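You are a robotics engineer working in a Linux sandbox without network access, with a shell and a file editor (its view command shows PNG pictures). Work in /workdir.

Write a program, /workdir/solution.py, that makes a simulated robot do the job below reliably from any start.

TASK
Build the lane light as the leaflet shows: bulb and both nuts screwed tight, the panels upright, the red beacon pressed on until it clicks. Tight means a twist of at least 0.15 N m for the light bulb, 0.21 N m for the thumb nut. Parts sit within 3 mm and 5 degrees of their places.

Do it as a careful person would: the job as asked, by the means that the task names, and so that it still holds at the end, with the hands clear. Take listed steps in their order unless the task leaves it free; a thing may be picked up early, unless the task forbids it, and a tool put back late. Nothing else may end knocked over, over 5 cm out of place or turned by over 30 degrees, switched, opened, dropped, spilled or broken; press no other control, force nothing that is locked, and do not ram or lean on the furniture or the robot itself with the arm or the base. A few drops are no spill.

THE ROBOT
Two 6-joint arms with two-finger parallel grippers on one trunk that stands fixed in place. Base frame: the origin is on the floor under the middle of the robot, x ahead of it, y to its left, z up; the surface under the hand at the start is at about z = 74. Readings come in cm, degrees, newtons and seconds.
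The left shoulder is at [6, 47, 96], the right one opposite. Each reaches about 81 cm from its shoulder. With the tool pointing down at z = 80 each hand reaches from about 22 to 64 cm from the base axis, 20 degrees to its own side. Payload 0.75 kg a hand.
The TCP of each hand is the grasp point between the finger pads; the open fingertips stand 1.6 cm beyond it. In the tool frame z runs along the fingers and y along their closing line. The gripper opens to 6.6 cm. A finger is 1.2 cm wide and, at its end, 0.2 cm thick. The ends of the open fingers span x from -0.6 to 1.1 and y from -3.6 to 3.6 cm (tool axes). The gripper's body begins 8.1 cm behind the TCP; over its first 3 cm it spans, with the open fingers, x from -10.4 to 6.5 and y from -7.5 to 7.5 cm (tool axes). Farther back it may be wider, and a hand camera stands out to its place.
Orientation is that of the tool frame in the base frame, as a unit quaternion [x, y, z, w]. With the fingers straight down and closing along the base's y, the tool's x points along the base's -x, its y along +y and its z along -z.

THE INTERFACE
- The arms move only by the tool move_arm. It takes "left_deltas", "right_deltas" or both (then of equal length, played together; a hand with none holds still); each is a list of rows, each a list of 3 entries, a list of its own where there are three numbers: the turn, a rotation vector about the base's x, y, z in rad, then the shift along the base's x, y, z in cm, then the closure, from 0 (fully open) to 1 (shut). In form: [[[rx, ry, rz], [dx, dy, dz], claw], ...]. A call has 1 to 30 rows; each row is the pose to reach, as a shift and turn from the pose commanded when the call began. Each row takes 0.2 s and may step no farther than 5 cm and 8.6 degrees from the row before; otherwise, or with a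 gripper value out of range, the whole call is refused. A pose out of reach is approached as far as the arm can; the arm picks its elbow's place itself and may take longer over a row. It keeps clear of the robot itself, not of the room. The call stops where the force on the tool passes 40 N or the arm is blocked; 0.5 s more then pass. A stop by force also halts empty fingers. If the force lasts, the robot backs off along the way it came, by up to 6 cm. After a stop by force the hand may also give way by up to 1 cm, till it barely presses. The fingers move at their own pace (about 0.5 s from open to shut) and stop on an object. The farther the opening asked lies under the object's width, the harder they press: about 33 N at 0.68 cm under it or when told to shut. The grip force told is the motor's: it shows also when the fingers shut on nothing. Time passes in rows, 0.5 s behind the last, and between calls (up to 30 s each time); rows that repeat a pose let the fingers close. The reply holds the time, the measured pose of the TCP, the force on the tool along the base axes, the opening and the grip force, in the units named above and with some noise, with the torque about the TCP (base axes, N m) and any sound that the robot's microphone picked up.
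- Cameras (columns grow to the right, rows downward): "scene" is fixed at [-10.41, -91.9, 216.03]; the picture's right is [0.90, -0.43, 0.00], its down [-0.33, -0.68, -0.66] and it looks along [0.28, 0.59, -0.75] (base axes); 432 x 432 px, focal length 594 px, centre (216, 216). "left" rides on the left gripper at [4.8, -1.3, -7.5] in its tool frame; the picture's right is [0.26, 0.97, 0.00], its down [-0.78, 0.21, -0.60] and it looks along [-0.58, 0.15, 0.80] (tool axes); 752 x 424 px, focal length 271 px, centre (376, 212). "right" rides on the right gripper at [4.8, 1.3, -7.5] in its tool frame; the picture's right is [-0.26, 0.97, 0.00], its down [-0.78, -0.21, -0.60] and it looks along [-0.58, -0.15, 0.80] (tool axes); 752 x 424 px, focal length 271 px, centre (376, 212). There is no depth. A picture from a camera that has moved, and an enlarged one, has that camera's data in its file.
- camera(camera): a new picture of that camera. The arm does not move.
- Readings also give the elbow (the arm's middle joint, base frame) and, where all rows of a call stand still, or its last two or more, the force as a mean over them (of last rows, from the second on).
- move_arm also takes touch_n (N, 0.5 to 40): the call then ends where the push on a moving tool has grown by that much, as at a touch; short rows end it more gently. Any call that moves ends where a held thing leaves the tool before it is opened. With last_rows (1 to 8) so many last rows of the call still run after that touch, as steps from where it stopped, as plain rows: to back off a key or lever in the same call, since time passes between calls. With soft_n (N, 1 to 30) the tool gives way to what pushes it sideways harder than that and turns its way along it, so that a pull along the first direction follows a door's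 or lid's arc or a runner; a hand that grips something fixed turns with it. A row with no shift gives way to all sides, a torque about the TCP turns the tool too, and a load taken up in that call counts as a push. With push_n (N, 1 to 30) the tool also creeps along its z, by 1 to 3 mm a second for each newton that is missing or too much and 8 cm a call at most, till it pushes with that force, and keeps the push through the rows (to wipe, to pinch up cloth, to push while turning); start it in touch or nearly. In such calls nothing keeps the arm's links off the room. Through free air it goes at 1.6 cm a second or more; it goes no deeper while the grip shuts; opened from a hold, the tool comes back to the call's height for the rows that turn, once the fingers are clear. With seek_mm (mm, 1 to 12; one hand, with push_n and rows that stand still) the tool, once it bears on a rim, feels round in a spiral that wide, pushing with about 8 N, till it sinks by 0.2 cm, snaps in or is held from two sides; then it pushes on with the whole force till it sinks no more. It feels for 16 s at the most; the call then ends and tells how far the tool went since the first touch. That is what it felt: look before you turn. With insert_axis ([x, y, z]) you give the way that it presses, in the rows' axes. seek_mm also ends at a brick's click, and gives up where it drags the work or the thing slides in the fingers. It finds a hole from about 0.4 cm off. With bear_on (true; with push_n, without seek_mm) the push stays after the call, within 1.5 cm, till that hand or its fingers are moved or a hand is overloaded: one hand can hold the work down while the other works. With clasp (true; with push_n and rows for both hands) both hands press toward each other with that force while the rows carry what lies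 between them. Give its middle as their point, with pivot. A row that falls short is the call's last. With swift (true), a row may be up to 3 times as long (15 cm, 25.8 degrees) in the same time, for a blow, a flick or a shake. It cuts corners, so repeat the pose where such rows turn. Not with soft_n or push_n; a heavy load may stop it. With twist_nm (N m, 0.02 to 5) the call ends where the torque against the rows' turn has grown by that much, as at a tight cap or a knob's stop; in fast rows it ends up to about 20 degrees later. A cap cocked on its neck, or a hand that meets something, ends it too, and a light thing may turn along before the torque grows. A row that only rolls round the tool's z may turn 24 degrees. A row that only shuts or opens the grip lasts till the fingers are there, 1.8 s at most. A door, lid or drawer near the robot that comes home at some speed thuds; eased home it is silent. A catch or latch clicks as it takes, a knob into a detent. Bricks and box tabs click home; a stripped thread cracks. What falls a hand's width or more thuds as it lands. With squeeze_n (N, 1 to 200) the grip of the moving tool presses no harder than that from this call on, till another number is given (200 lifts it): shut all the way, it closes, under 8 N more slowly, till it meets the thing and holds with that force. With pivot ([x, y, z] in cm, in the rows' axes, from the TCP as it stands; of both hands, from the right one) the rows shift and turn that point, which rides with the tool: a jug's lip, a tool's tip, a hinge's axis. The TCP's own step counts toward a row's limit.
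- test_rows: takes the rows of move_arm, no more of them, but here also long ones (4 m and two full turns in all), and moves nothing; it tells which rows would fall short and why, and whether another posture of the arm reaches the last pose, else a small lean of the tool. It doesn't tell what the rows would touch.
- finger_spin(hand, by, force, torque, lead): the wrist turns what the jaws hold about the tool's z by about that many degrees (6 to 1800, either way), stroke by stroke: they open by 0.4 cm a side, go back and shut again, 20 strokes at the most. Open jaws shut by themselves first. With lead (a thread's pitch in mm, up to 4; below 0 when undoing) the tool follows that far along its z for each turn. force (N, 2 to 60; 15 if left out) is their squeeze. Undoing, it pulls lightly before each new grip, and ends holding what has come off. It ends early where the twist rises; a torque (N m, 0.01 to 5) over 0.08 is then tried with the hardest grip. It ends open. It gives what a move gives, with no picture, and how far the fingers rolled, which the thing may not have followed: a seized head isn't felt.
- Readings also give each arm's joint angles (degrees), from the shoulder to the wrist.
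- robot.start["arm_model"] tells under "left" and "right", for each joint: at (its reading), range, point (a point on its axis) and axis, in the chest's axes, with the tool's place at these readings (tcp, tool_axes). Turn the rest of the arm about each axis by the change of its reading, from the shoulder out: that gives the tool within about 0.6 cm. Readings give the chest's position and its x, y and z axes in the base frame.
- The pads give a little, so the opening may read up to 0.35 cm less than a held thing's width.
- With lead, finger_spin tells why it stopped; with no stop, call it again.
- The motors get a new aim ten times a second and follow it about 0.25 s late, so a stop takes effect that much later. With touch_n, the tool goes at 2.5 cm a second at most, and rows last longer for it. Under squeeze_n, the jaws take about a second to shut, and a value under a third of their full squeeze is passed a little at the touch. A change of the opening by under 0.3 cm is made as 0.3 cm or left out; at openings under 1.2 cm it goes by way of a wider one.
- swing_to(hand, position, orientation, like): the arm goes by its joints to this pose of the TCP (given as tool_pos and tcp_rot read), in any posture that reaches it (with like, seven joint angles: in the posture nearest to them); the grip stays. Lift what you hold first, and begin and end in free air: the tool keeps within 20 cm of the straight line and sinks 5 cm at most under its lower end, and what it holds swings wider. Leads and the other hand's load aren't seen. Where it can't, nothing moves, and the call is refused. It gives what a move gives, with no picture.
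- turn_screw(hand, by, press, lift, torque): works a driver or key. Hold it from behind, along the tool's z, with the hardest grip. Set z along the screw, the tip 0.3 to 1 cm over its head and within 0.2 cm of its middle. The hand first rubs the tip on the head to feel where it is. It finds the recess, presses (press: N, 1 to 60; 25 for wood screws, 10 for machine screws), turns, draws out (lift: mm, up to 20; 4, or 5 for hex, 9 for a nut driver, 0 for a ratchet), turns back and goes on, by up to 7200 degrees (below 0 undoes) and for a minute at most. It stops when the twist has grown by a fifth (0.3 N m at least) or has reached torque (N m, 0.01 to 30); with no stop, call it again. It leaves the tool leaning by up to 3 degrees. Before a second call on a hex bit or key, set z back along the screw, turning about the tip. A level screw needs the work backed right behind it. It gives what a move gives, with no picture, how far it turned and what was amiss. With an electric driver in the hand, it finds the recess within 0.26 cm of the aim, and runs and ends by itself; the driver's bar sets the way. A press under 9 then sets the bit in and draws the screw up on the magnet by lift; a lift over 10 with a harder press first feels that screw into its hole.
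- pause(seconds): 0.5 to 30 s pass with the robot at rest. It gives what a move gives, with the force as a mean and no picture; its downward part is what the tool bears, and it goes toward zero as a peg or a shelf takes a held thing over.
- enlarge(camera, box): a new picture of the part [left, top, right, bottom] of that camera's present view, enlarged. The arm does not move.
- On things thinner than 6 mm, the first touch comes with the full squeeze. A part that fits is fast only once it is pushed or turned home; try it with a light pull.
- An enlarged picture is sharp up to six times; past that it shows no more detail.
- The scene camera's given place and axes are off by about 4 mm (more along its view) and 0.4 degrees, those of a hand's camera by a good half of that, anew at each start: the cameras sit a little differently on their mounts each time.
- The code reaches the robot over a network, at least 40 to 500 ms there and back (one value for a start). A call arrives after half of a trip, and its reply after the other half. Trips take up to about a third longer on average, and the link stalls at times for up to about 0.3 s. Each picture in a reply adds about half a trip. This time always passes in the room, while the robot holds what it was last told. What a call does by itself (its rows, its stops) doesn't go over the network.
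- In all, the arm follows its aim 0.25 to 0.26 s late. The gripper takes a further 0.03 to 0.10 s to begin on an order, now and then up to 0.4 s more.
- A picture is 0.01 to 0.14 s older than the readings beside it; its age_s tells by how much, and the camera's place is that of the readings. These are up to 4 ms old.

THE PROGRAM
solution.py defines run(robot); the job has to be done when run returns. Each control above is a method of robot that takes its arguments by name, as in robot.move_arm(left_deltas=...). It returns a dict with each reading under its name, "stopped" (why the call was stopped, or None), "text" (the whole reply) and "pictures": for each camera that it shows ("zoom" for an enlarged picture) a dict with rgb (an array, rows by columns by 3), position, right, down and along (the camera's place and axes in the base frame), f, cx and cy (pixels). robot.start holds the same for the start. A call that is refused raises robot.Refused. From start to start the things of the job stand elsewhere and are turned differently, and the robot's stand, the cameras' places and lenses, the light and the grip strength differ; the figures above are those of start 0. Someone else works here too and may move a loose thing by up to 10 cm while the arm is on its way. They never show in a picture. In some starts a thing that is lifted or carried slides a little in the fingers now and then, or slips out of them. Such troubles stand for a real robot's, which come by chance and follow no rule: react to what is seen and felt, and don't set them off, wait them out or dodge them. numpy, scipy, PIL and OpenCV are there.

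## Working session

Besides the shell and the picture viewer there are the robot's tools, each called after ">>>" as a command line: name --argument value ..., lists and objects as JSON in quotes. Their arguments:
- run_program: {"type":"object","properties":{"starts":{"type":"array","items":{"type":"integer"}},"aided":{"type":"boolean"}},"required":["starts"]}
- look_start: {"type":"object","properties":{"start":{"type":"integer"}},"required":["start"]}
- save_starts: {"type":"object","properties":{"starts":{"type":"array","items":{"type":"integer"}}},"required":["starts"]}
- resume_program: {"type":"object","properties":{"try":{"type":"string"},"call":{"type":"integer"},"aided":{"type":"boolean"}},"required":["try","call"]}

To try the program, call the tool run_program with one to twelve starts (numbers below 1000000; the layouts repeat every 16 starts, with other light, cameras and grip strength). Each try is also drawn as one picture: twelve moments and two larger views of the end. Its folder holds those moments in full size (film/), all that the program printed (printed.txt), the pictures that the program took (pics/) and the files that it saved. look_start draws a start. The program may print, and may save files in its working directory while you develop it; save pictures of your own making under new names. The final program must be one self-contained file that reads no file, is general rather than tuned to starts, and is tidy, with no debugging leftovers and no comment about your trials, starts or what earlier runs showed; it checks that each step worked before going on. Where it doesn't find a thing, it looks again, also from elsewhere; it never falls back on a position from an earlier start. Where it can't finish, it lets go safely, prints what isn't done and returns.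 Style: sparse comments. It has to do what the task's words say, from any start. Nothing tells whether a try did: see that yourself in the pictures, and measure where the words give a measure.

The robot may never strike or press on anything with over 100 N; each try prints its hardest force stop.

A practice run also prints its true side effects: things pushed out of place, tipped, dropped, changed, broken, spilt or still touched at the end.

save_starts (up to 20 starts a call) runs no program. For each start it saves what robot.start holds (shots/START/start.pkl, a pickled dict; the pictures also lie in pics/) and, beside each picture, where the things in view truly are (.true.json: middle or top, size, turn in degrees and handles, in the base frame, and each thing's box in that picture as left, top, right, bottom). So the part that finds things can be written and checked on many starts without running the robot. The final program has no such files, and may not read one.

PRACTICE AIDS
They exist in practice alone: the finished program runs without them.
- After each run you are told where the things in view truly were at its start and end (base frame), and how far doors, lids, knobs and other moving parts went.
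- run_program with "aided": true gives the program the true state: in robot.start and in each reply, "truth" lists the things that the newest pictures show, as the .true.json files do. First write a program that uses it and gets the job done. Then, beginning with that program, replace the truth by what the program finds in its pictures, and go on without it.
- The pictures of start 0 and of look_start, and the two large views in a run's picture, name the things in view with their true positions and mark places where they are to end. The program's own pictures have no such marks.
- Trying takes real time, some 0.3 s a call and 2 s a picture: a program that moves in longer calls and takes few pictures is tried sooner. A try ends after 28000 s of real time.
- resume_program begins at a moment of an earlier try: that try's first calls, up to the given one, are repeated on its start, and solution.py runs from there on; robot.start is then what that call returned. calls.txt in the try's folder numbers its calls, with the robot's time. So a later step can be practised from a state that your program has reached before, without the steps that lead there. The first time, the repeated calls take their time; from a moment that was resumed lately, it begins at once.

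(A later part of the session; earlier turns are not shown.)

```bash
cd /workdir && cat src/i_plan.py
```

```text
from h_sight import *


# ---------------------------------------------------------------- planning

STAND = Shape([slab(18, 70, 0, 83, NOTHING), slab(90, 20, 0, 200, NOTHING, x=50, y=-86)])
ROOM = Shape([slab(70, 150, 0, TABLE, NOTHING, x=70 - APRON), slab(90, 20, 0, 200, NOTHING, y=86)])  # about the lamp
DETOUR = 50  # the price of a relay that only brings a part nearer


@functools.lru_cache(None)
def grasps(kind):
    """Tool poses in the part's frame, and what each costs."""
    offsets = np.array([0, -0.3, 0.3, -0.65, 0.65]) * kind.shape.halves[0, 0] if kind in PANELS else [0.0]
    turns = range(0, 180, 15) if kind is ROOF else [0]
    tilts, skews = (range(-126, 127, 9), (0, -20, 20, -40, 40)) if kind is BULB else (range(-kind.steepest, kind.steepest + 1, 6), [0])
    options = list(itertools.product(tilts, turns, offsets, skews))
    return (np.array([grasp(kind, *option) for option in options]),
            np.array([0.15 * abs(offset) + 0.05 * abs(skew) for _, _, offset, skew in options]))


def grasp(kind, tilt, turn=0, offset=0, skew=0):
    pad = [TIP[0] * min(1, 0.3 + abs(tilt) / 15), 0, TIP[2] - kind.depth]
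    return pose((offset, 0, kind.grip), rot_z(turn) @ rot_y(-tilt) @ DOWN @ rot_z(skew)) @ inv(pose(pad))


def opening(kind):
    return 6.0 if kind is BULB else min(JAWS, kind.width + 2.2)


def eased(arm, tool):
    """The tool pose, leant just so far that the arm reaches it."""
    axis = unit(np.cross(arm.chain.shoulder - tool[:3, 3], tool[:3, 2]))
    leant = (turned(tool, rad(angle) * axis, tool[:3, 3]) for angle in range(0, 30, 2))
    return next((T for T in leant if arm.chain.solve(T)[1] > 0), tool)


def backed(arm, tool, height, drawn=1.0):
    """The tool pose raised, and drawn back along the fingers."""
    return eased(arm, shifted(tool, height * (UP - drawn * (tool[:3, 2] - tool[2, 2] * UP))))


def facing(arm, place, point, pitch):
    """The tool pose that puts the hand's camera at a place, seeing a point `pitch` degrees off the fingers' line."""
    d = np.array(point) - place
    R = rot_z(deg(np.arctan2(d[1], d[0]))) @ rot_y(pitch - deg(np.arctan2(norm(d[:2]), -d[2]))) @ DOWN
    return pose(place - R @ arm.eye.mount[:3, 3], R)


def crowding(arm, tool, gap, obstacles, margin=0.6):
    """A cost that grows as the arm comes near things."""
    *links, fingers = arm.bodies(arm.chain.solve(tool)[0], gap)
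    body = clearance(solids(links), obstacles)
    if body < margin:
        return np.inf
    tips = clearance(solids([fingers]), obstacles, 1.0)
    return np.inf if tips < margin - 0.58 else 1.5 / (body + 0.1) + 0.3 / (max(tips, 0) + 0.2)


def headroom(arm, tool, obstacles, drawn):
    """The arm's least gap to things on its way up from a tool pose."""
    return min(clearance(solids(arm.chain.links(arm.chain.solve(backed(arm, tool, h, drawn))[0])[:2]), obstacles, 1.5) for h in (2.5, 5.5))


def apart(kind, first, second):
    """Whether both hands can hold a part at once with these grasps."""
    gap = lambda shapes: clearance(*(solids([(shape, g) for shape in shapes]) for g in (first, second)), 1.5)
    return first[:3, 2] @ second[:3, 2] < 0.6 and gap([HAND]) > 1.2 and all(
        gap([HAND, finger_boxes(width)]) > (1.2 if kind in PANELS else 0.3) for width in (kind.width, opening(kind)))


class Site:
    """A seat at which one arm is to take or leave a part, with the grasps that it can use there."""

    def __init__(self, planner, arm, thing, seat, ignore=(), holds=None, rolls=(0,)):
        kind = thing.kind
        self.arm, self.kind, self.seat, self.T = arm, kind, seat, seat.at(seat.rest)
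        self.grasps, self.prices = grasps(kind) if holds is None else (np.array(holds), np.zeros(len(holds)))
        self.margin = 0.6 if holds is None else 0.1
        turns = list(itertools.product(range(0, 360, kind.period or 15), rolls))
        self.turns = np.array([turned(pose(R=rot_z(a)), [rad(roll), 0, 0], UP * kind.grip) for a, roll in turns])
        self.obstacles = planner.obstacles(arm, (thing, *ignore), False)
        self.neighbours = [(t.kind.shape, t.pose) for t in planner.panels if t.known and t is not thing and not t.fitted]
        tools, self.checked = self.T @ self.turns @ self.grasps[:, None], {}
        self.costs = 0.5 * (deg(np.arccos(np.clip(-tools[..., 2, 2], -1, 1))) / 30) ** 2 + 0.8 * np.abs(turns)[:, 1]
        for height in (0, max(seat.mouth - seat.rest + 1.5, 3.5)):
            q, room = arm.chain.solve(tools + pose(UP * height) - pose())
            strain = 4 / np.maximum(room, 1) + 0.2 * (q[..., [3, 5]] ** 2).sum(-1) / 1e4
            self.costs += np.where(room > 10 * self.margin - 2, strain, np.inf)
        for tool in arm.failures if holds is None else ():
            self.costs += 3 * (norm((tools - tool)[..., :3, :] * [1, 1, 1, 0.15], axis=(2, 3)) < 0.45)
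        self.bounds = self.costs.min(1)

    def crowding(self, tool, margin):
        """The cost of the things round the arm; none but the part may be between the pads."""
        pads = solids([(Shape([slab(0.7, opening(self.kind) / 2, -1, TIP[2], FINGER, TIP[0])]), tool)])
        gap = clearance(pads, solids(self.neighbours), 0.8) if self.neighbours else 0.8
        shut = clearance(solids([(finger_boxes(0), tool)]), self.obstacles, 0.5) if self.kind in PANELS else 0.5
        if gap < 0.2 or shut < margin - 0.8:
            return np.inf
        return crowding(self.arm, tool, opening(self.kind), self.obstacles, margin) + 8 * (1.3 - gap - shut)

    def best(self, g):
        """Cost and symmetric turn of the best way to use grasp g."""
        if g not in self.checked:
            best = np.inf, None
            for s in np.argsort(self.costs[g]):
                if self.costs[g, s] < best[0]:
                    tool = self.T @ self.turns[s] @ self.grasps[g]
                    cost = self.costs[g, s] + self.crowding(tool, self.margin)
                    if cost < best[0] and headroom(self.arm, tool, self.obstacles, 0) > self.margin:
                        best = cost, self.turns[s]
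            self.checked[g] = best
        return self.checked[g]

    def usable(self):
        options = [(self.best(g)[0] + self.prices[g], g) for g in np.nonzero(np.isfinite(self.bounds))[0]]
        return [(cost, self.best(g)[1] @ self.grasps[g]) for cost, g in sorted(options) if np.isfinite(cost)]


class Carry:
    """One arm taking a part with a grasp to a seat, or to a meeting with the other hand. It comes from above, or along `way`."""

    def __init__(self, arm, cost=np.inf, grasp=None, seat=None, meeting=None, way=None):
        self.arm, self.cost, self.grasp, self.seat, self.meeting, self.way = arm, cost, grasp, seat, meeting, way


def cheapest(starts, ends):
    best = Carry(None)
    for a, b in zip(starts, ends):
        bounds = a.prices + a.bounds + b.bounds
        for g in np.argsort(bounds):
            if bounds[g] + 1.2 >= best.cost:
                break
            if np.isfinite(b.best(g)[0]) and a.prices[g] + a.best(g)[0] + b.best(g)[0] < best.cost:
                best = Carry(a.arm, a.prices[g] + a.best(g)[0] + b.best(g)[0], a.best(g)[1] @ a.grasps[g], b.seat)
    return best


def price(chain):
    return sum(carry.cost + 1.5 for carry in chain)


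class Planner(Sight):
    def other(self, arm):
        return self.arms[arm is self.arms[0]]

    def obstacles(self, arm, ignore=(), with_arm=True):
        bodies = [(STAND, pose()), (ROOM, pose(self.lamp.pose[:3, 3] * [1, 1, 0] * self.lamp.known))]
        bodies += [(t.kind.shape, t.pose) for t in self.things if t.known and t not in ignore]
        return solids(bodies + (self.other(arm).bodies() if with_arm else []))

    def lane(self, arm, tool, thing):
        """How far the hand draws back along its fingers, on the freest way to and from a thing."""
        obstacles = self.obstacles(arm, [thing], False)
        return max((1.0, 0.5, 0.0), key=lambda drawn: headroom(arm, tool, obstacles, drawn))

    def route(self, arm, goal):
        """Joint readings on a free way to the goal."""
        obstacles, start = self.obstacles(arm, [arm.held]), arm.q
        bend = arm.bend((start + goal) / 2)

        def room(q):
            bodies = arm.bodies(q + bend)
            if arm.held:
                bodies.append((arm.held.kind.shape, bodies[0][1] @ arm.held.T))
            return clearance(solids(bodies), obstacles), bodies[0][1][:3, 3]

        def free(path, wanted, slope):
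            for a, b in zip(path, path[1:]):
                n = int((np.abs(b - a) * [1, 1, 1, 0.4, 0.4, 0.3]).max() / 2) + 2
                for share in np.random.default_rng(0).permutation(np.linspace(0, 1, n)):
                    gap, place = room(a + (b - a) * share)
                    if gap < min(wanted, *(g - 0.3 + slope * norm(place - p) for g, p in ends)) or place[0] < 14:
                        return False
            return True

        def away(q, height, drawn=0):
            T = arm.chain.forward(q)
            lifted, spare = arm.chain.solve(shifted(T, height * (UP - drawn * (UP + T[:3, 2]))))
            return lifted if spare > 0 else q + height * np.array([0, -1, 0, 0, 0.5, 0])

        ends, rng = [room(start), room(goal)], np.random.default_rng(1)
        exits = [(0, 0), *itertools.product((5, 10, 16, 24), (0, 1))]
        for margins in (3.0, 0.15), (1.8, 0.06), (1.0, 0.0):
            for a, b in sorted(itertools.product(exits, repeat=2), key=np.sum):
                path = [start, away(start, *a), away(goal, *b), goal]
                if free(path, *margins):
                    return path[1:]
            for _ in range(150):
                a, b = (away(q, rng.uniform(0, 20), rng.uniform(0, 1.5)) for q in (start, goal))
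                via = away((start + goal) / 2, 15) + rng.normal(0, [15, 12, 15, 15, 15, 15])
                if arm.chain.solve(arm.chain.forward(via))[1] > 0 and free([start, a, via, b, goal], *margins):
                    return [a, via, b, goal]
        raise Trouble("no free way for the arm")

    def lookout(self, arm, point, places, pitch):
        """Of these camera places, the reachable one at which the arm hides least from the scene camera."""
        camera, obstacles, options = self.scene.pose, self.obstacles(arm, [arm.held], False), []
        table = np.array([(x, y, TABLE + 3) for x in range(25, 70, 4) for y in range(-42, 50, 4)], float)
        weights = 1 + 8 * (norm(table - point, axis=1) < 16)
        for place in places:
            tool = facing(arm, np.array(place, float), point, pitch)
            q, room = arm.chain.solve(tool)
            if room > 8 and clearance(solids(arm.bodies(q, JAWS)), obstacles) > 3.5:
                hidden = cast([(s, inv(camera) @ T) for s, T in arm.bodies(q)], unit(apply(inv(camera), table)))[2] >= 0
                options.append((weights @ hidden + 0.5 * abs(norm(place - np.array(point)) - 45), tool))
        return min(options, key=lambda option: option[0])[1] if options else None

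    def post(self, arm, points, busy, liked):
        """A tool pose from which this hand's camera sees the points diagonally, clear of the busy bodies."""
        middle, options = points.mean(0), []
        obstacles = [np.vstack(pair) for pair in zip(self.obstacles(arm, (), False), solids(busy))]
        for bearing, far, rise in itertools.product(range(75, 170, 10), (26, 32, 40, 50), (22, 32, 45)):
            place = middle + rot_z(arm.side * bearing) @ rot_y(-rise) @ [far, 0, 0]
            tool = facing(arm, place, middle, 26)
            q, room = arm.chain.solve(tool)
            if room > 8 and tool[0, 3] > 16 and clearance(solids(arm.bodies(q, JAWS)), obstacles, 5) > 4.5:
                depth = cast([(shape, shifted(T, -place)) for shape, T in busy], unit(points - place))[0]
                hidden = (depth < norm(points - place, axis=1) - 1).mean()
                options.append((6 * hidden + (bearing - liked) ** 2 / 600 + far / 12 + rise / 30, tool))
        return min(options, key=lambda option: option[0])[1] if options else None

    def free_spots(self, thing, towards, reserved=(), movable=()):
        """Empty seats on the known part of the table, nearest first to some points, each with the movable things in its way."""
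        kind, (lo, hi), spots = thing.kind, self.bench, []
        fixed = [(t.kind.shape, t.pose) for t in self.things if t.known and t is not thing and t not in movable]
        fixed, step = solids([*fixed, *reserved]), 3.0 if kind is BULB else 2.0
        for x, y in itertools.product(np.arange(lo[0], hi[0], step), np.arange(lo[1], hi[1], step)):
            far = sum(max(norm([x, y] - p[:2]), 45) ** 4 for p in towards) ** 0.25
            spots += [(far, x, y, yaw) for yaw in range(0, 360 if kind is BULB else kind.period or 1, 30)]
        for _, x, y, yaw in sorted(spots):
            T = kind.resting(x, y, yaw)
            body, edge = solids([(kind.shape, T)]), apply(T, kind.shape.corners)[:, 0].min()
            if edge > lo[0] - (3 if kind is ROOF else 0) and clearance(body, fixed) > (1.2 if kind is ROOF else 2.5):
                yield Seat(None, T), [t for t in movable if clearance(body, solids([(t.kind.shape, t.pose)])) < 1.2]

    def sites(self, thing, seat, ignore=(), rolls=(0,)):
        return [Site(self, arm, thing, seat, ignore, None, rolls) for arm in self.arms]

    def meeting(self, giver, first, second):
        """A pose of a part in the air at which the two hands can hold it with these grasps."""
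        taker, middle = self.other(giver), (first + second)[:3, 3] / 2
        R = Rotation.align_vectors([[0, giver.side, 0]], [unit((second - first)[:3, 2])])[0].as_matrix()
        poses = np.array([pose((x, y, 104), rot_z(yaw) @ rot_y(roll) @ R) @ pose(-middle) for x, y, yaw, roll in
                          itertools.product((30, 36, 42), (-6, 0, 6), (-20, 0, 20), range(0, 360, 10))])
        (q1, room1), (q2, room2), (_, room3) = giver.chain.solve(poses @ first), *(taker.chain.solve(poses @ second @ pose(-UP * b)) for b in (0, 6))
        room = np.min([room1, room2, room3], axis=0)
        costs = np.abs(np.c_[q1[:, [3, 5]], q2[:, [3, 5]]]).sum(1) - np.minimum(room, 40) + 300 * (poses @ (first + second))[:, 2, 2]
        for n in np.argsort(costs):
            if room[n] > 10 and clearance(solids(giver.bodies(q1[n])[1:4]), solids(taker.bodies(q2[n]))) > 3 and all(
                    clearance(solids(arm.bodies(q[n])), self.obstacles(arm, [giver.held], False)) > 3 for arm, q in ((giver, q1), (taker, q2))):
                return poses[n]

    def handover(self, thing, starts, ends):
        """Two carries that pass a panel from hand to hand."""
        pairs = [(c1 + c2, a.arm, g1, turn @ g2) for a, b in zip(starts, ends[::-1])
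                 for (c1, g1), (c2, g2) in itertools.product(a.usable(), b.usable()) for turn in b.turns]
        for cost, giver, g1, g2 in sorted(pairs, key=lambda pair: pair[0]):
            meeting = self.meeting(giver, g1, g2) if apart(thing.kind, g1, g2) else None
            if meeting is not None:
                return [Carry(giver, cost + 6, g1, meeting=meeting), Carry(self.other(giver), 0, g2, ends[0].seat, way=UP)]
        return [Carry(None)]

    def pinch(self, thing):
        """A carry that only gets a ball out of a tight place: with the very fingertips, at the end of an arm's reach."""
        best, centre = Carry(None), thing.pose[:3, 3]
        tips = [(x, y, TIP[2]) for x in (-0.15, 0.9) for y in (-0.5 * opening(BULB), 0.5 * opening(BULB))]
        for arm, bearing, roll in itertools.product(self.arms, range(0, 360, 10), range(0, 360, 10)):
            obstacles = self.obstacles(arm, [thing], False)
            tools = np.array([pose(centre, rot_z(bearing) @ rot_y(tilt) @ rot_z(roll) @ DOWN) for tilt in range(50)]) @ pose(0.1 * UP - TIP)
            for tool in tools[arm.chain.solve(tools)[1] > 0][:6:2]:
                if apply(tool, tips)[:, 2].min() > TABLE + 0.05 and abs(tool[:3, 1] @ thing.pose[:3, 2]) < 0.6:
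                    gap = min(clearance(solids(arm.chain.links(arm.chain.solve(tool)[0])), obstacles, 1.5), headroom(arm, tool, obstacles, 0))
                    cost = 2 / max(gap, 1e-3) + 2 * abs(tool[2, 1]) + sum(norm(tool - failed) < 0.4 for failed in arm.failures)
                    if gap > 0.25 and cost < best.cost:
                        best = Carry(arm, cost, inv(thing.pose) @ tool)
        return [best]

    def plan(self, thing, seat, reserved=None):
        """The cheapest chain of carries to a seat, and the small parts in its way. With reserved space, a relay is forced."""
        first = self.sites(thing, Seat(None, thing.pose), (), range(-9, 10, 3) if thing.kind in PANELS else (0,))
        if thing is self.bulb and not any(site.usable() for site in first):
            return self.pinch(thing), []
        last = self.sites(thing, seat)
        targets = [(last, [])]
        if thing is self.bulb and self.holder.known and thing.parent is not self.holder:
            stage = self.sites(thing, self.cup)
            targets.append((stage, [cheapest(stage, last)]))
        best = [Carry(None)] if reserved else min(([cheapest(first, target)] + rest for target, rest in targets), key=price)
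        if thing.kind in PANELS:
            return (best if price(best) < 22 else min(best, self.handover(thing, first, last), key=price)), []
        options = [(price(best), best, [])]
        if price(best) > (9 if len(targets) == 1 else 13):
            shoulders = [min((arm.chain.shoulder for arm in self.arms), key=lambda s: norm(s - T[:3, 3])) for T in (thing.pose, seat.at())]
            movable = [t for t in (*self.nuts, self.beacon) if t.known and not t.parent] if thing is self.roof else []
            for tried, (spot, in_way) in enumerate(self.free_spots(thing, shoulders, reserved or (), movable)):
                score = min(option[0] for option in options)
                if tried > (400 if score > DETOUR else 60):
                    break
                middle = self.sites(thing, spot, in_way)
                onward = min(([cheapest(middle, target)] + rest for target, rest in targets), key=price)
                beyond = min(price(onward), DETOUR + tried / 10) + 1 + 5 * len(in_way)
                if beyond + 3 < score:
                    carry = cheapest(first, middle)
                    options.append((price([carry]) + beyond, [carry] + onward * int(np.isfinite(price(onward))), in_way))
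        return min(options, key=lambda option: option[0])[1:]
```

```bash
cd /workdir && cat src/l_rescue.py src/m_job.py
```

```text
from k_hand import *


# ---------------------------------------------------------------- fallen parts

class View:
    """Where a picture shows a panel's colour that the known things do not account for."""

    def __init__(self, picture, camera, kind, others, brink):
        self.picture, self.camera, self.kind = picture, camera, kind
        size = picture.size // 4
        rays = picture.ray(4 * np.stack(np.meshgrid(*map(np.arange, size)), -1).reshape(-1, 2) + 2)
        depth, paint, owner = cast(others, rays)
        ahead, _, rise = camera[:3, :3] @ rays.T
        below = camera[0, 3] + ahead * (TABLE - camera[2, 3]) / np.minimum(rise, -0.01) < brink
        expected = (paint == kind.tint) | below & (kind.tint == BLUE)
        for n, (shape, T) in enumerate(others):
            if shape is NUMBER.shape is kind.shape:
                ink = apply(T, kind.face[kind.inked] * self.mirror(T))
                expected[owner == n] = norm((rays * depth[:, None])[owner == n, None] - ink, axis=2).min(1) < 1.2
            elif shape in (LEAFLET.shape, LAMP.shape) and kind.tint == BLUE:
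                expected[owner == n] = True
        full = lambda a: cv2.resize(a.reshape(size[::-1]).astype(np.float32), picture.size.tolist(), interpolation=cv2.INTER_NEAREST)
        self.depth, self.expected = full(depth), cv2.dilate(full(expected), np.ones((5, 5)))
        self.tone = np.clip((hues(picture.rgb)[..., HUES[kind.tint]] - 0.04) / 0.2, 0, 1)
        self.new = (self.tone > 0.6) & (self.expected == 0)
        self.gap = cv2.distanceTransform(np.uint8(~self.new), cv2.DIST_L2, 3)

    @staticmethod
    def mirror(T):
        """Takes the print over to the face that the camera sees."""
        return np.where([True, True, False], np.sign((T[..., :3, 1] * T[..., :3, 3]).sum(-1))[..., None, None], 1)

    def score(self, poses, slack):
        """How much better the picture is explained with the panel at each pose, give or take `slack` cm."""
        kind, T = self.kind, inv(self.camera) @ poses
        P = (kind.face * self.mirror(T)) @ T[:, :3, :3].transpose(0, 2, 1) + T[:, None, :3, 3]
        uv, far = self.picture.pixel(P), norm(P, axis=2)
        at = tuple(np.clip(uv, 0, self.picture.size - 1).astype(int).transpose(2, 0, 1)[::-1])
        seen, tone = self.picture.within(uv) & (far < self.depth[at] + 0.3), self.tone[at]
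        near = np.maximum(tone, 1 - self.gap[at] * far / (self.picture.f * slack))
        gain = np.where(kind.inked != (kind.tint == kind.paint), np.where(self.expected[at], 0.6 * tone - 0.5, 2 * near - 1),
                        np.where(kind.inked, 0.3 - 0.5 * tone, -3 * tone) / (1 + 3 * slack))
        return (gain * seen).mean(1) * np.clip(np.abs((unit(P.mean(1)) * T[:, :3, 1]).sum(1)) - 0.1, 0, 0.6)


def hunt(views, last):
    """The pose of a panel that explains these views best."""
    rng, shape, n = np.random.default_rng(len(views)), views[0].kind.shape, 1500
    poses = [[last @ pose(shape.middle)]]
    for view in (view for view in views if view.new.any()):
        rays = view.picture.ray(rng.choice(np.argwhere(view.new)[:, ::-1], n)) @ view.camera[:3, :3].T
        T, angles = np.tile(pose(), (n, 1, 1)), rng.normal(0, [0.2, 1, 0.2], (n, 3)) * rng.choice([1, 9], (n, 1))
        T[:, :3, 3] = view.camera[:3, 3] + rays * ((TABLE + rng.uniform(0, 9, n) - view.camera[2, 3]) / rays[:, 2])[:, None]
        T[:, :3, :3] = last[:3, :3] @ Rotation.from_euler("ZXY", angles).as_matrix()
        poses.append(T)

    def score(middles, slack):
        poses = middles.reshape(-1, 4, 4) @ pose(-shape.middle)
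        lowest = (poses[:, 2, :3] @ shape.corners.T + poses[:, 2, 3:]).min(1) - TABLE
        likely = 0.015 * poses[:, 2, 2] - 0.1 * np.maximum(-0.2 - lowest, 0) - 0.05 * np.clip(lowest - PLATE, 0, 3)
        return (sum(view.score(poses, slack) for view in views) + likely).reshape(middles.shape[:-2])

    poses = np.vstack(poses)
    poses = poses[np.argsort(-score(poses, 2.5))]
    for slack in np.geomspace(2.5, 0.1, 40):
        brood = np.repeat(poses[:int(10 + 40 * slack), None], 12, axis=1)
        steps = rng.normal(0, 0.35 * slack + 0.04, (len(brood), 12, 6)) * np.linspace(0, 1, 12)[:, None]
        turns = Rotation.from_rotvec(0.3 * steps[..., 3:].reshape(-1, 3)).as_matrix().reshape(-1, 12, 3, 3)
        brood[..., :3, 3] += steps[..., :3]
        brood[..., :3, :3] = turns @ brood[..., :3, :3]
        brood[:, -1] = brood[:, 0] @ pose(R=rot_y(90 * rng.integers(1, 4)))
        scores = score(brood, slack)
        poses = brood[np.arange(len(brood)), scores.argmax(1)][np.argsort(-scores.max(1))]
    return poses[0] @ pose(-shape.middle)


@functools.lru_cache(None)
def any_grasps(kind):
    """Tool poses in the part's frame from all sides: with open fingers, with the part gripped straight, and what each costs."""
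    if kind not in PANELS:
        options = list(itertools.product(range(-180, 180, 5), range(0, 360, 15), (0, 0.35)))
        holds = np.array([grasp(kind, tilt, turn) @ pose(-UP * short) for tilt, turn, short in options])
        return holds, holds, np.array([3 * (abs(tilt) > kind.steepest + 4) + 2 * short for tilt, _, short in options])
    options, half = [], kind.shape.halves[0, [0, 2]]
    for edge, offset, tilt, turn, roll in itertools.product(range(4), np.linspace(-1, 1, 9), range(-60, 61, 15), (0, 180), range(-48, 49, 12)):
        at = pose(kind.shape.middle, rot_y(90 * edge)) @ pose((offset * (half[edge % 2] - 1.1), 0, half[1 - edge % 2] - 1.3))
        hold = pose(-UP * kind.grip) @ grasp(kind, tilt, turn) @ pose(-UP * abs(roll) / 80)
        options.append((at @ pose(R=rot_x(roll)) @ hold, at @ hold, 3 * (edge > 0) + (roll / 28) ** 2 + (tilt / 60) ** 2 + offset ** 2 / 2))
    return tuple(np.array(column) for column in zip(*options))


def rims(kind, T):
    """Where a part can be pushed: frames with z pointing out of it and y off its face, and half the width at each."""
    if kind in PANELS:
        half = kind.shape.halves[0, [0, 2]]
        return [(T @ pose(kind.shape.middle, rot_y(90 * edge)) @ pose(UP * half[1 - edge % 2]), half[edge % 2]) for edge in range(4)]
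    return [(pose(apply(T, kind.anchor), rot_z(bearing) @ rot_x(90)) @ pose(UP * kind.width / 2), 0.3) for bearing in range(0, 360, 30)]


class Rescuer(Handler):
    def visit(self, thing, point, normal, cameras):
        """Takes a hand to where it sees a thing's face at this point from a new side. Returns its camera."""
        options, around = [], [(t.kind.shape, shifted(t.pose, -point)) for t in self.things if t.known and t is not thing]
        for arm, bearing, rise, far in itertools.product(self.arms, range(0, 360, 20), (40, 52, 64, 76, 88), (28, 35)):
            ray = rot_z(bearing) @ rot_y(-rise)[:, 0]
            novelty = min(norm(ray - unit(camera[:3, 3] - point)) for camera in cameras)
            merit = 2 * min(novelty, 0.6) + 0.6 * abs(ray @ normal) + 0.7 * ray[2] + far / 100
            merit -= 2 * (cast(around, unit(ray + 0.15 * np.r_[np.eye(3), -np.eye(3)]))[2] >= 0).mean()
            options.append((merit, arm, facing(arm, point + far * ray, point, 19)))
        for _, arm, tool in sorted(options, key=lambda option: -option[0]):
            q, room = arm.chain.solve(tool)
            if room > 8 and tool[0, 3] > 16 and clearance(solids(arm.bodies(q, JAWS)), self.obstacles(arm, (), False)) > 3.5:
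                self.engage(arm)
                self.travel(arm, tool)
                arm.grip(JAWS)
                return arm.eye
        raise Trouble("no hand can look there")

    def inspect(self, thing):
        """Looks at a part from near by, to see which way it lies."""
        T = thing.pose
        point = apply(T, thing.kind.anchor)
        eye = self.visit(thing, point, np.array([1, 0, 0]), [self.scene.pose])
        if not self.scan(eye, [thing], point):
            thing.lay(T)
        if thing.kind in (NUT, BEACON):
            self.orient(thing, [eye, self.scene, self.other(eye.arm).eye])

    def orient(self, thing, eyes):
        """Finds the direction of a round part's axis that best fits the pictures of all these cameras."""
        shape = thing.kind.shape
        middle = apply(thing.pose, shape.middle)
        views = [(eye, self.shoot(eye, middle[None], 2 + shape.radius), self.blockers(eye, thing)) for eye in eyes]

        def merit(T, views):
            thing.suppose(T, 0.7, 7)
            return sum(max(self.match(eye, picture, thing, shape, others).merit, 0) for eye, picture, others in views if picture)

        poses = [pose(middle, rot_z(yaw) @ rot_y(tilt)) @ pose(-shape.middle) for tilt in range(0, 181, 18)
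                 for yaw in np.arange(0, 360, 20 / max(np.sin(rad(tilt)), 0.01))]
        poses = sorted(poses, key=lambda T: -merit(T, views[:1]))[:16]
        thing.suppose(max([thing.kind.settled(poses[0]), *poses], key=lambda T: merit(T, views)), 0.7, 7)
        for eye, picture, _ in views:
            self.measure(eye, picture, thing)
        if norm((thing.kind.settled(thing.pose) - thing.pose)[:3, 2:]) < 0.25:
            thing.lay(thing.kind.settled(thing.pose))

    def trace(self, thing):
        """Finds a panel that may lie or lean in any way, looking from one side after another."""
        kind, T, views, seen = thing.kind, thing.pose, [None], False
        neighbours = [t for t in (*self.panels, self.rack) if t.known and not t.fitted]
        for other in neighbours:
            other.loosen(other.give(4) if other is self.rack else spread(0.05, [3, 0.3, 0.5]))
        point = last = np.r_[apply(T, kind.shape.middle)[:2], TABLE + 4]

        def view(eye, *box):
            picture = self.shoot(eye, *box) or self.shoot(eye)
            self.measure(eye, picture, self.lamp)
            return View(picture, eye.pose, kind, self.blockers(eye, thing), self.brink)

        for turn in range(7):
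            views[0] = view(self.scene, point[None], 28 + 30 * (turn % 2))
            eye = self.visit(thing, point, T[:3, 1], [view.camera for view in views])
            views.append(view(eye))
            T = hunt(views, T)
            again = seen and norm(self.outline(thing) - apply(T, kind.shape.corners), axis=1).max() < 3
            if again:
                thing.loosen(thing.give(0.5))
            else:
                thing.suppose(T, 0.4, 5)
            thing.known = True
            fits = [self.look(e, [thing, *neighbours], self.outline(thing), 6)[0] for e in (eye, self.scene)]
            seen = fits[0].good and sum(found.count - 0.7 * found.shown for found in fits) > 5
            if seen and again:
                return
            thing.known, T, point = False, thing.pose, apply(T, kind.shape.middle) if seen or turn % 2 else last
        raise Trouble(f"did not find the {kind.name}")

    def salvage(self, thing, seat, T):
        """The best way to get hold of a part at T from whichever side it offers."""
        best, (holds, gripped, prices) = Carry(None), any_grasps(thing.kind)
        tools = T @ holds
        tips = np.array([(x, y * (0.5 * opening(thing.kind) + 0.3), TIP[2], 1) for x in (-0.15, 0.9) for y in (-1, 1)])
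        body = (tools[:, 2, :3] @ HAND.middles.T - np.abs(tools[:, 2, :3]) @ HAND.halves.T).min(1) + tools[:, 2, 3]
        free = (tools[:, 2] @ tips.T > TABLE + 0.2) | (tools[:, 0] @ tips.T < self.brink - 0.4)
        above = np.nonzero(free.all(1) & (body > TABLE + 0.5))[0]
        if clearance(solids([(thing.kind.shape, T)]), solids([(RACK.shape, self.rack.pose)])) < -0.4:
            prices = prices + 12 * norm(holds - gripped, axis=(1, 2))  # a skew grip would wrench the rack round
        for arm in self.arms if len(above) else ():
            site = Site(self, arm, thing, seat, holds=gripped[above])
            room = np.min([arm.chain.solve(way)[1] for way in (tools[above], tools[above] @ pose(-4 * UP), pose(5 * UP) @ tools[above])], axis=0)
            costs = prices[above] + np.where(room > 2, 4 / np.maximum(room, 1), np.inf) + np.minimum(site.bounds, 4)
            costs += sum(np.maximum(6 - 1.5 * norm(tools[above] - failed, axis=(1, 2)), 0) for failed in arm.failures)
            for cost, g in sorted(zip(costs, above)):
                if cost + 0.6 >= best.cost:
                    break
                way = unit(UP + (inv(holds[g]) @ gripped[g])[:3, 2])
                for back in 0, 2, 4:
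                    if cost < best.cost:
                        cost += site.crowding(tools[g] @ pose(-back * way), 0.45) / (1 + back)
                if cost < best.cost:
                    best = Carry(arm, cost, holds[g], way=way)
        return best

    def shove(self, thing, seat):
        """Pushes a part that offers no grip to where it does: a panel further onto the rack or, if it lies flat, part way off the table."""
        shape, T, best = thing.kind.shape, thing.pose, (np.inf,)
        middle, prone = apply(T, shape.middle), self.outline(thing)[:, 2].max() < TABLE + 1.2
        others = solids([(t.kind.shape, t.pose) for t in self.things if t.known and t is not thing])
        for arm, (rim, half) in itertools.product(self.arms, rims(thing.kind, T)):
            obstacles, promise, out = self.obstacles(arm, [thing], False), None, unit(rim[:3, 2] * [1, 1, 0])
            haven = self.rack.pose[:3, 3] if thing.kind in PANELS else [self.brink + 14, *middle[1:]]
            length = min(6 if prone else 3.3, (middle[0] - self.brink - 1.3) / max(out[0], 0.01))
            ends = [shifted(T, -way * rim[:3, 2]) for way in np.linspace(0, length, 9)]
            gaps, goal = [clearance(solids([(shape, end)]), others, 0.5) for end in ends], middle - length * out
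            if abs(rim[2, 2]) > 0.5 or min(gaps) < gaps[0] - 0.3 or length < 0.8:
                continue
            for offset, roll, tilt, turn, past in itertools.product(
                    (0, -0.4, 0.4), (-90, 90, -70, 70, -50, 50), (0, -25, 25, -50, 50), range(0, 360, 90), (0.7, 0.3, 0)):
                tool = rim @ pose((offset * half, 0, 0), rot_x(roll) @ rot_y(tilt) @ DOWN @ rot_z(turn)) @ pose(UP * past - TIP)
                tools = [shifted(tool, way * out) for way in (1.5, 0, 0.3 - length)]
                if min(arm.chain.solve(np.array([*tools, tools[0] @ pose(-4 * UP)]))[1]) > 4:
                    left = goal[0] if prone else norm(goal - haven) / 2
                    promise = promise or min(self.salvage(thing, seat, ends[-1]).cost, 20) + left
                    cost = promise + 2 * abs(offset) + abs(tilt) / 60 - past - abs(roll) / 90 + 3 * sum(norm(tool - t) < 2 for t in arm.failures)
                    for step in tools:
                        cost += crowding(arm, step, 0, obstacles, 0.5) / 3 if cost < best[0] else 0
                    best = min(best, (cost, arm, tools), key=lambda option: option[0])
        if np.isinf(best[0]):
            raise Trouble(f"no hand can get at the {thing.kind.name}")
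        _, arm, (start, touch, end) = best
        self.engage(arm)
        arm.claw = 1.0
        arm.failures.append(touch)
        self.travel(arm, start @ pose(-4 * UP))
        self.confirm(arm, thing)
        start, end = (thing.pose @ inv(T) @ tool for tool in (start, end))
        arm.straight(start, touching=True)
        arm.settle(start, TIP, within(0.3, 0.12, 3, 3), 4)
        thing.known = False
        for tool in end, start, start @ pose(-4 * UP):
            arm.straight(tool, step=0.6, touching=True)

    def plan(self, thing, seat, reserved=None):
        if thing.fallen:
            return [self.salvage(thing, seat, thing.pose), Carry(None, DETOUR)], []
        return super().plan(thing, seat, reserved)

    def examine(self, arm):
        """Shows a panel that was picked up somehow to the other cameras, to see how it sits in the fingers and which way up."""
        thing, eye, middle = arm.held, self.other(arm).eye, arm.held.kind.shape.middle
        self.engage(arm)
        self.travel(arm, pose((32, 14 * arm.side, 109), DOWN))
        thing.loosen(thing.give(4))
        picture = self.shoot(eye, self.outline(thing), 4)
        if self.measure(eye, picture, thing).good:
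            turns = np.array([pose(), turned(pose(), [0, np.pi, 0], middle)])
            scores = View(picture, eye.pose, thing.kind, [], -np.inf).score(thing.pose @ turns, 0.1)
            thing.put(arm, thing.T @ turns[scores.argmax()], spread(0.1, 0.8))
        self.look(self.scene, [thing], self.outline(thing), 4)

    def pass_over(self, thing, chain):
        """Brings a held part to the other hand, which takes it."""
        self.travel(chain[0].arm, chain[0].meeting @ chain[0].grasp)
        thing.loosen(spread(0.9, 2.5))
        self.pick(thing, chain[1])

    def regrip(self, giver, seat):
        """Passes a badly held part to the other hand, which can then fit it, lay it down or pass it back. Returns whether it did."""
        thing, taker = giver.held, self.other(giver)
        kind, held = thing.kind, inv(thing.T)
        theirs, ours = ([turn @ hold for _, hold in site.usable()[:40] for turn in site.turns]
                        for site in (Site(self, arm, thing, seat) for arm in (taker, giver)))
        holds, gripped, prices = any_grasps(kind)
        order = np.argsort(prices + 2 * (kind not in PANELS) * holds[:, 2, 2])
        others = (holds[g] for g in order if (holds[g] == gripped[g]).all() and apart(kind, held, holds[g])
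                  and (kind not in PANELS or any(apart(kind, holds[g], later) for later in ours)))
        for hold in itertools.chain((hold for hold in theirs if apart(kind, held, hold)), itertools.islice(others, 100)):
            meeting = self.meeting(giver, held, hold)
            if meeting is not None:
                self.engage(giver)
                self.pass_over(thing, [Carry(giver, 0, held, meeting=meeting), Carry(taker, 0, hold, way=UP)])
                return True
        return False
from l_rescue import *


# ---------------------------------------------------------------- the job

class Job(Rescuer):
    def __init__(self, robot):
        super().__init__(robot)
        lamp, snug = self.lamp, lambda lean, yaw: within(0.08, 0.3, lean, yaw)
        self.aims = {}
        self.seats = {
            BULB: [Seat(lamp, pose(UP * (0.4 + GLOBE)), SOCKET_TOP - 0.4, 0.9, [-UP * GLOBE], within(0.1, 0.3, 1, 9))],
            SIDE: [slot(SIDE, lamp, flat(0, y, 0, 0), POST_TOP) for y in (-8.33, 8.33)],
            NUMBER: [slot(NUMBER, lamp, flat(x, 0, 90, 0), POST_TOP) for x in (5.33, -5.33)],
            ROOF: [Seat(lamp, pose(UP * POST_TOP), STUD_TOP - POST_TOP, 0, [(*xy, 0) for xy in STUDS], snug(0.7, 0.45))],
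            NUT: [Seat(lamp, pose((*xy, ROOF_TOP)), STUD_TOP - ROOF_TOP, 0.6, tolerance=snug(1.5, 9)) for xy in STUDS],
            BEACON: [Seat(self.roof, pose(UP * (ROOF_TOP - POST_TOP)), KNOB_TOP - ROOF_TOP, 0.2, tolerance=snug(1.2, 9))]}

    def berths(self, thing):
        """The free seats in which a part can stand."""
        seats = self.seats.get(thing.kind, []) + [self.cup] * (thing is self.bulb)
        twins = [t for t in self.things if t.known and t.kind is thing.kind and t is not thing]
        return [seat for seat in seats if not any(map(seat.holds, twins))]

    def refresh(self):
        """Finds again the loose things that are no longer seen in their places."""
        picture = self.shoot(self.scene)
        for thing in self.holder, self.roof, self.beacon, *self.nuts:
            if thing.known and not thing.parent:
                last = thing.pose
                if coated(picture, thing.kind, relative(self.scene, thing)[0], self.blockers(self.scene, thing)) < 0.15:
                    if not self.find(self.scene, picture, thing, last[:3, 3]):
                        thing.lay(last)

    def relocate(self, thing):
        """Finds a lost part: in a seat under where it last was, or wherever it has got to."""
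        last = thing.pose
        for arm in self.arms:
            self.park(arm)
        for seat in self.berths(thing):
            if norm((seat.at() - last)[:2, 3]) < 3:
                arm = min(self.arms, key=lambda arm: norm(arm.chain.shoulder - last[:3, 3]))
                thing.put(seat.target, raised(seat.home, seat.rest), spread([0.2, 0.2, 0.3 * seat.mouth], 2))
                if sum(self.look(eye, [*self.marks(seat), thing], self.outline(thing), 4)[-1].share > 0.75
                       for eye in (arm.eye, self.other(arm).eye, self.scene)) > 1:
                    thing.known = True
                    return
        thing.put(None, last, on_table(3, 30))
        if thing.kind in PANELS:
            return self.trace(thing)
        hints = self.spots(self.scene, self.shoot(self.scene), thing, thing.kind, last[:3, 3])[:1]
        eyes = itertools.chain([self.scene], (self.visit(thing, hint, UP, [self.scene.pose]) for hint in hints))
        if not any(self.scan(eye, [thing], last[:3, 3]) for eye in eyes):
            self.search([thing], last[:3, 3])
        self.inspect(thing)

    def deposit(self, arm, seat):
        thing = arm.held
        if seat.target:
            self.insert(arm, seat)
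            self.leave(arm, seat)
            self.check(arm, thing, seat, seat.rest)
        else:
            self.lay_down(arm, seat)

    def put_aside(self, arm, anyhow=False):
        """Frees a hand, if it can: a panel goes back into the rack, anything else onto the table, upright or `anyhow`."""
        thing = arm.held
        seats = (seat for seat, _ in self.free_spots(thing, [arm.chain.shoulder, self.lamp.pose[:3, 3]]))
        if anyhow:
            T = pose(R=DOWN @ thing.T[:3, :3])
            T = raised(T, -apply(T, thing.kind.shape.corners)[:, 2].min())
            seats = (Seat(None, flat(*seat.at()[:2, 3]) @ T) for seat in seats)
        elif thing.kind in PANELS:
            others = solids([(t.kind.shape, t.pose) for t in self.panels if t is not thing])
            seats = [slot(thing.kind, self.rack, T, 1.5) for T in SLOTS]
            seats = [seat for seat in seats if clearance(solids([(thing.kind.shape, seat.at())]), others) > 1.5]
        seat = next((seat for seat in seats if self.approach(arm, seat)), None)
        if seat:
            self.deposit(arm, seat)
        return bool(seat)

    def empty_hands(self, but=None):
        for arm in self.arms:
            if arm.held and arm.held.kind is not but and not self.put_aside(arm):
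                self.put_aside(arm, anyhow=True)

    def choose(self, kind):
        """The next part of a kind and its seat: the seat that is hardest to serve, with the part that serves it best."""
        parts = [thing for thing in self.things if thing.kind is kind and not thing.fitted]
        seats = [seat for seat in self.seats[kind] if not any(t.fitted and t.kind is kind and seat.holds(t) for t in self.things)]
        for thing in parts:
            if thing.carried:
                return thing, self.aims.get(thing, seats[0])
        for thing in self.things:
            if thing.kind in self.seats and not thing.known:
                self.relocate(thing)
        for thing, seat in itertools.product(parts, seats):
            if seat.holds(thing):
                return thing, seat
        self.refresh()
        if kind in PANELS:
            seats = [min((seat.early(2.5), seat), key=lambda s: min(price(self.plan(parts[0], s)[0]) + 2 * s.rest, DETOUR)) for seat in seats]
        if len(parts) == 1:
            return parts[0], seats[0]
        prices = np.array([[price(self.plan(thing, seat)[0]) for seat in seats] for thing in parts])
        order = min(([0, 1], [1, 0]), key=lambda order: np.minimum(prices[order, [0, 1]], 99).sum())
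        hardest = np.nan_to_num(prices[order, [0, 1]], posinf=0).argmax()
        return parts[order[hardest]], seats[hardest]

    def fetch(self, thing, seat):
        """Passes a part on, over the table or from hand to hand, till a hand holds it that can fit it. Returns that arm."""
        for _ in range(9):
            if thing.carried:
                arm = thing.parent
                if self.approach(arm, seat):
                    return arm
                if not (thing.kind not in PANELS and self.put_aside(arm) or self.regrip(arm, seat) or self.put_aside(arm)):
                    raise Trouble(f"the {thing.kind.name} sits badly in the fingers")
                continue
            part, (chain, blockers) = thing, self.plan(thing, seat)
            if blockers:
                part, reserved = blockers[0], [(thing.kind.shape, chain[0].seat.at())]
                chain = min((self.plan(part, s, reserved)[0] for s in self.seats[part.kind]), key=price)
            elif np.isinf(price(chain)) and thing is not self.bulb:
                chain = [self.salvage(thing, seat, thing.pose)]
            if np.isinf(price(chain)) and thing is not self.roof:
                self.shove(part, seat)
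                self.relocate(part)
                continue
            if np.isinf(price(chain)):
                raise Trouble(f"no hand can take the {part.kind.name} to its place")
            carry = chain[0]
            self.pick(part, carry)
            if carry.meeting is not None:
                self.pass_over(part, chain)
            elif carry.way is not None and part.kind in PANELS:
                self.examine(carry.arm)
            elif carry.seat not in (seat, None) and self.approach(carry.arm, carry.seat):
                self.deposit(carry.arm, carry.seat)
            elif part is not thing:
                self.empty_hands()
        raise Trouble(f"the {thing.kind.name} did not get to its place")

    def fit_next(self, kind, thread):
        self.empty_hands(but=kind)
        thing, seat = self.choose(kind)
        self.aims[thing] = seat
        rest = seat.rest if thread else 0
        if kind is BEACON or not (thing.threaded or seat.bears(thing, rest)):
            arm = self.fetch(thing, seat)
            arm.heard = ""
            self.insert(arm, seat)
            if kind is BEACON:
                self.press(arm)
            self.leave(arm, seat)
            self.check(arm, thing, seat, rest)
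            if kind is BEACON and "snap" not in arm.heard:
                raise Trouble("the beacon did not click")
        if thread:
            self.screw(thing, seat, thread)
        thing.put(seat.target, seat.home, spread([0.08, 0.08, 0.02], [0.1, 0.1, 0.4]))
        thing.fitted = True

    def recover(self):
        """Takes the working hands up and clear."""
        for arm in sorted(set(self.arms) - self.parked, key=lambda arm: (bool(arm.held), arm.side)):
            self.unclench(arm)
            if not arm.held and self.other(arm).held and norm((arm.pose - self.other(arm).pose)[:3, 3]) < 14:
                arm.straight(eased(arm, arm.pose @ pose(-6 * UP)))
            elif arm.pose[2, 3] < TABLE + 30:
                (self.lift_out if arm.held else self.withdraw)(arm)

    def persist(self, tries, action, *arguments):
        """Whether an action worked in so many tries."""
        for attempt in range(tries):
            try:
                if attempt:
                    self.recover()
                action(*arguments)
                return True
            except Exception as trouble:
                print("setback:", trouble)
        return False

    def finish(self):
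        self.recover()
        self.empty_hands()
        for arm in self.arms:
            self.park(arm)

    def build(self):
        """Works through the leaflet. Returns the names of the parts that are not fitted."""
        bulb, nut = Thread(0.36, 18, 0.15), Thread(0.1, 200, 0.21)
        steps = [(BULB, bulb), *((kind, None) for kind in (*PANELS, ROOF)), (NUT, nut), (NUT, nut), (BEACON, None)]
        if self.persist(3, self.survey):
            while steps and self.persist(7, self.fit_next, *steps[0]):
                steps.pop(0)
        self.persist(3, self.finish)
        return [kind.name for kind, _ in steps]


def run(robot):
    missing = Job(robot).build()
    print("Not done: " + ", ".join(missing) if missing else "The lane light is built.")
```

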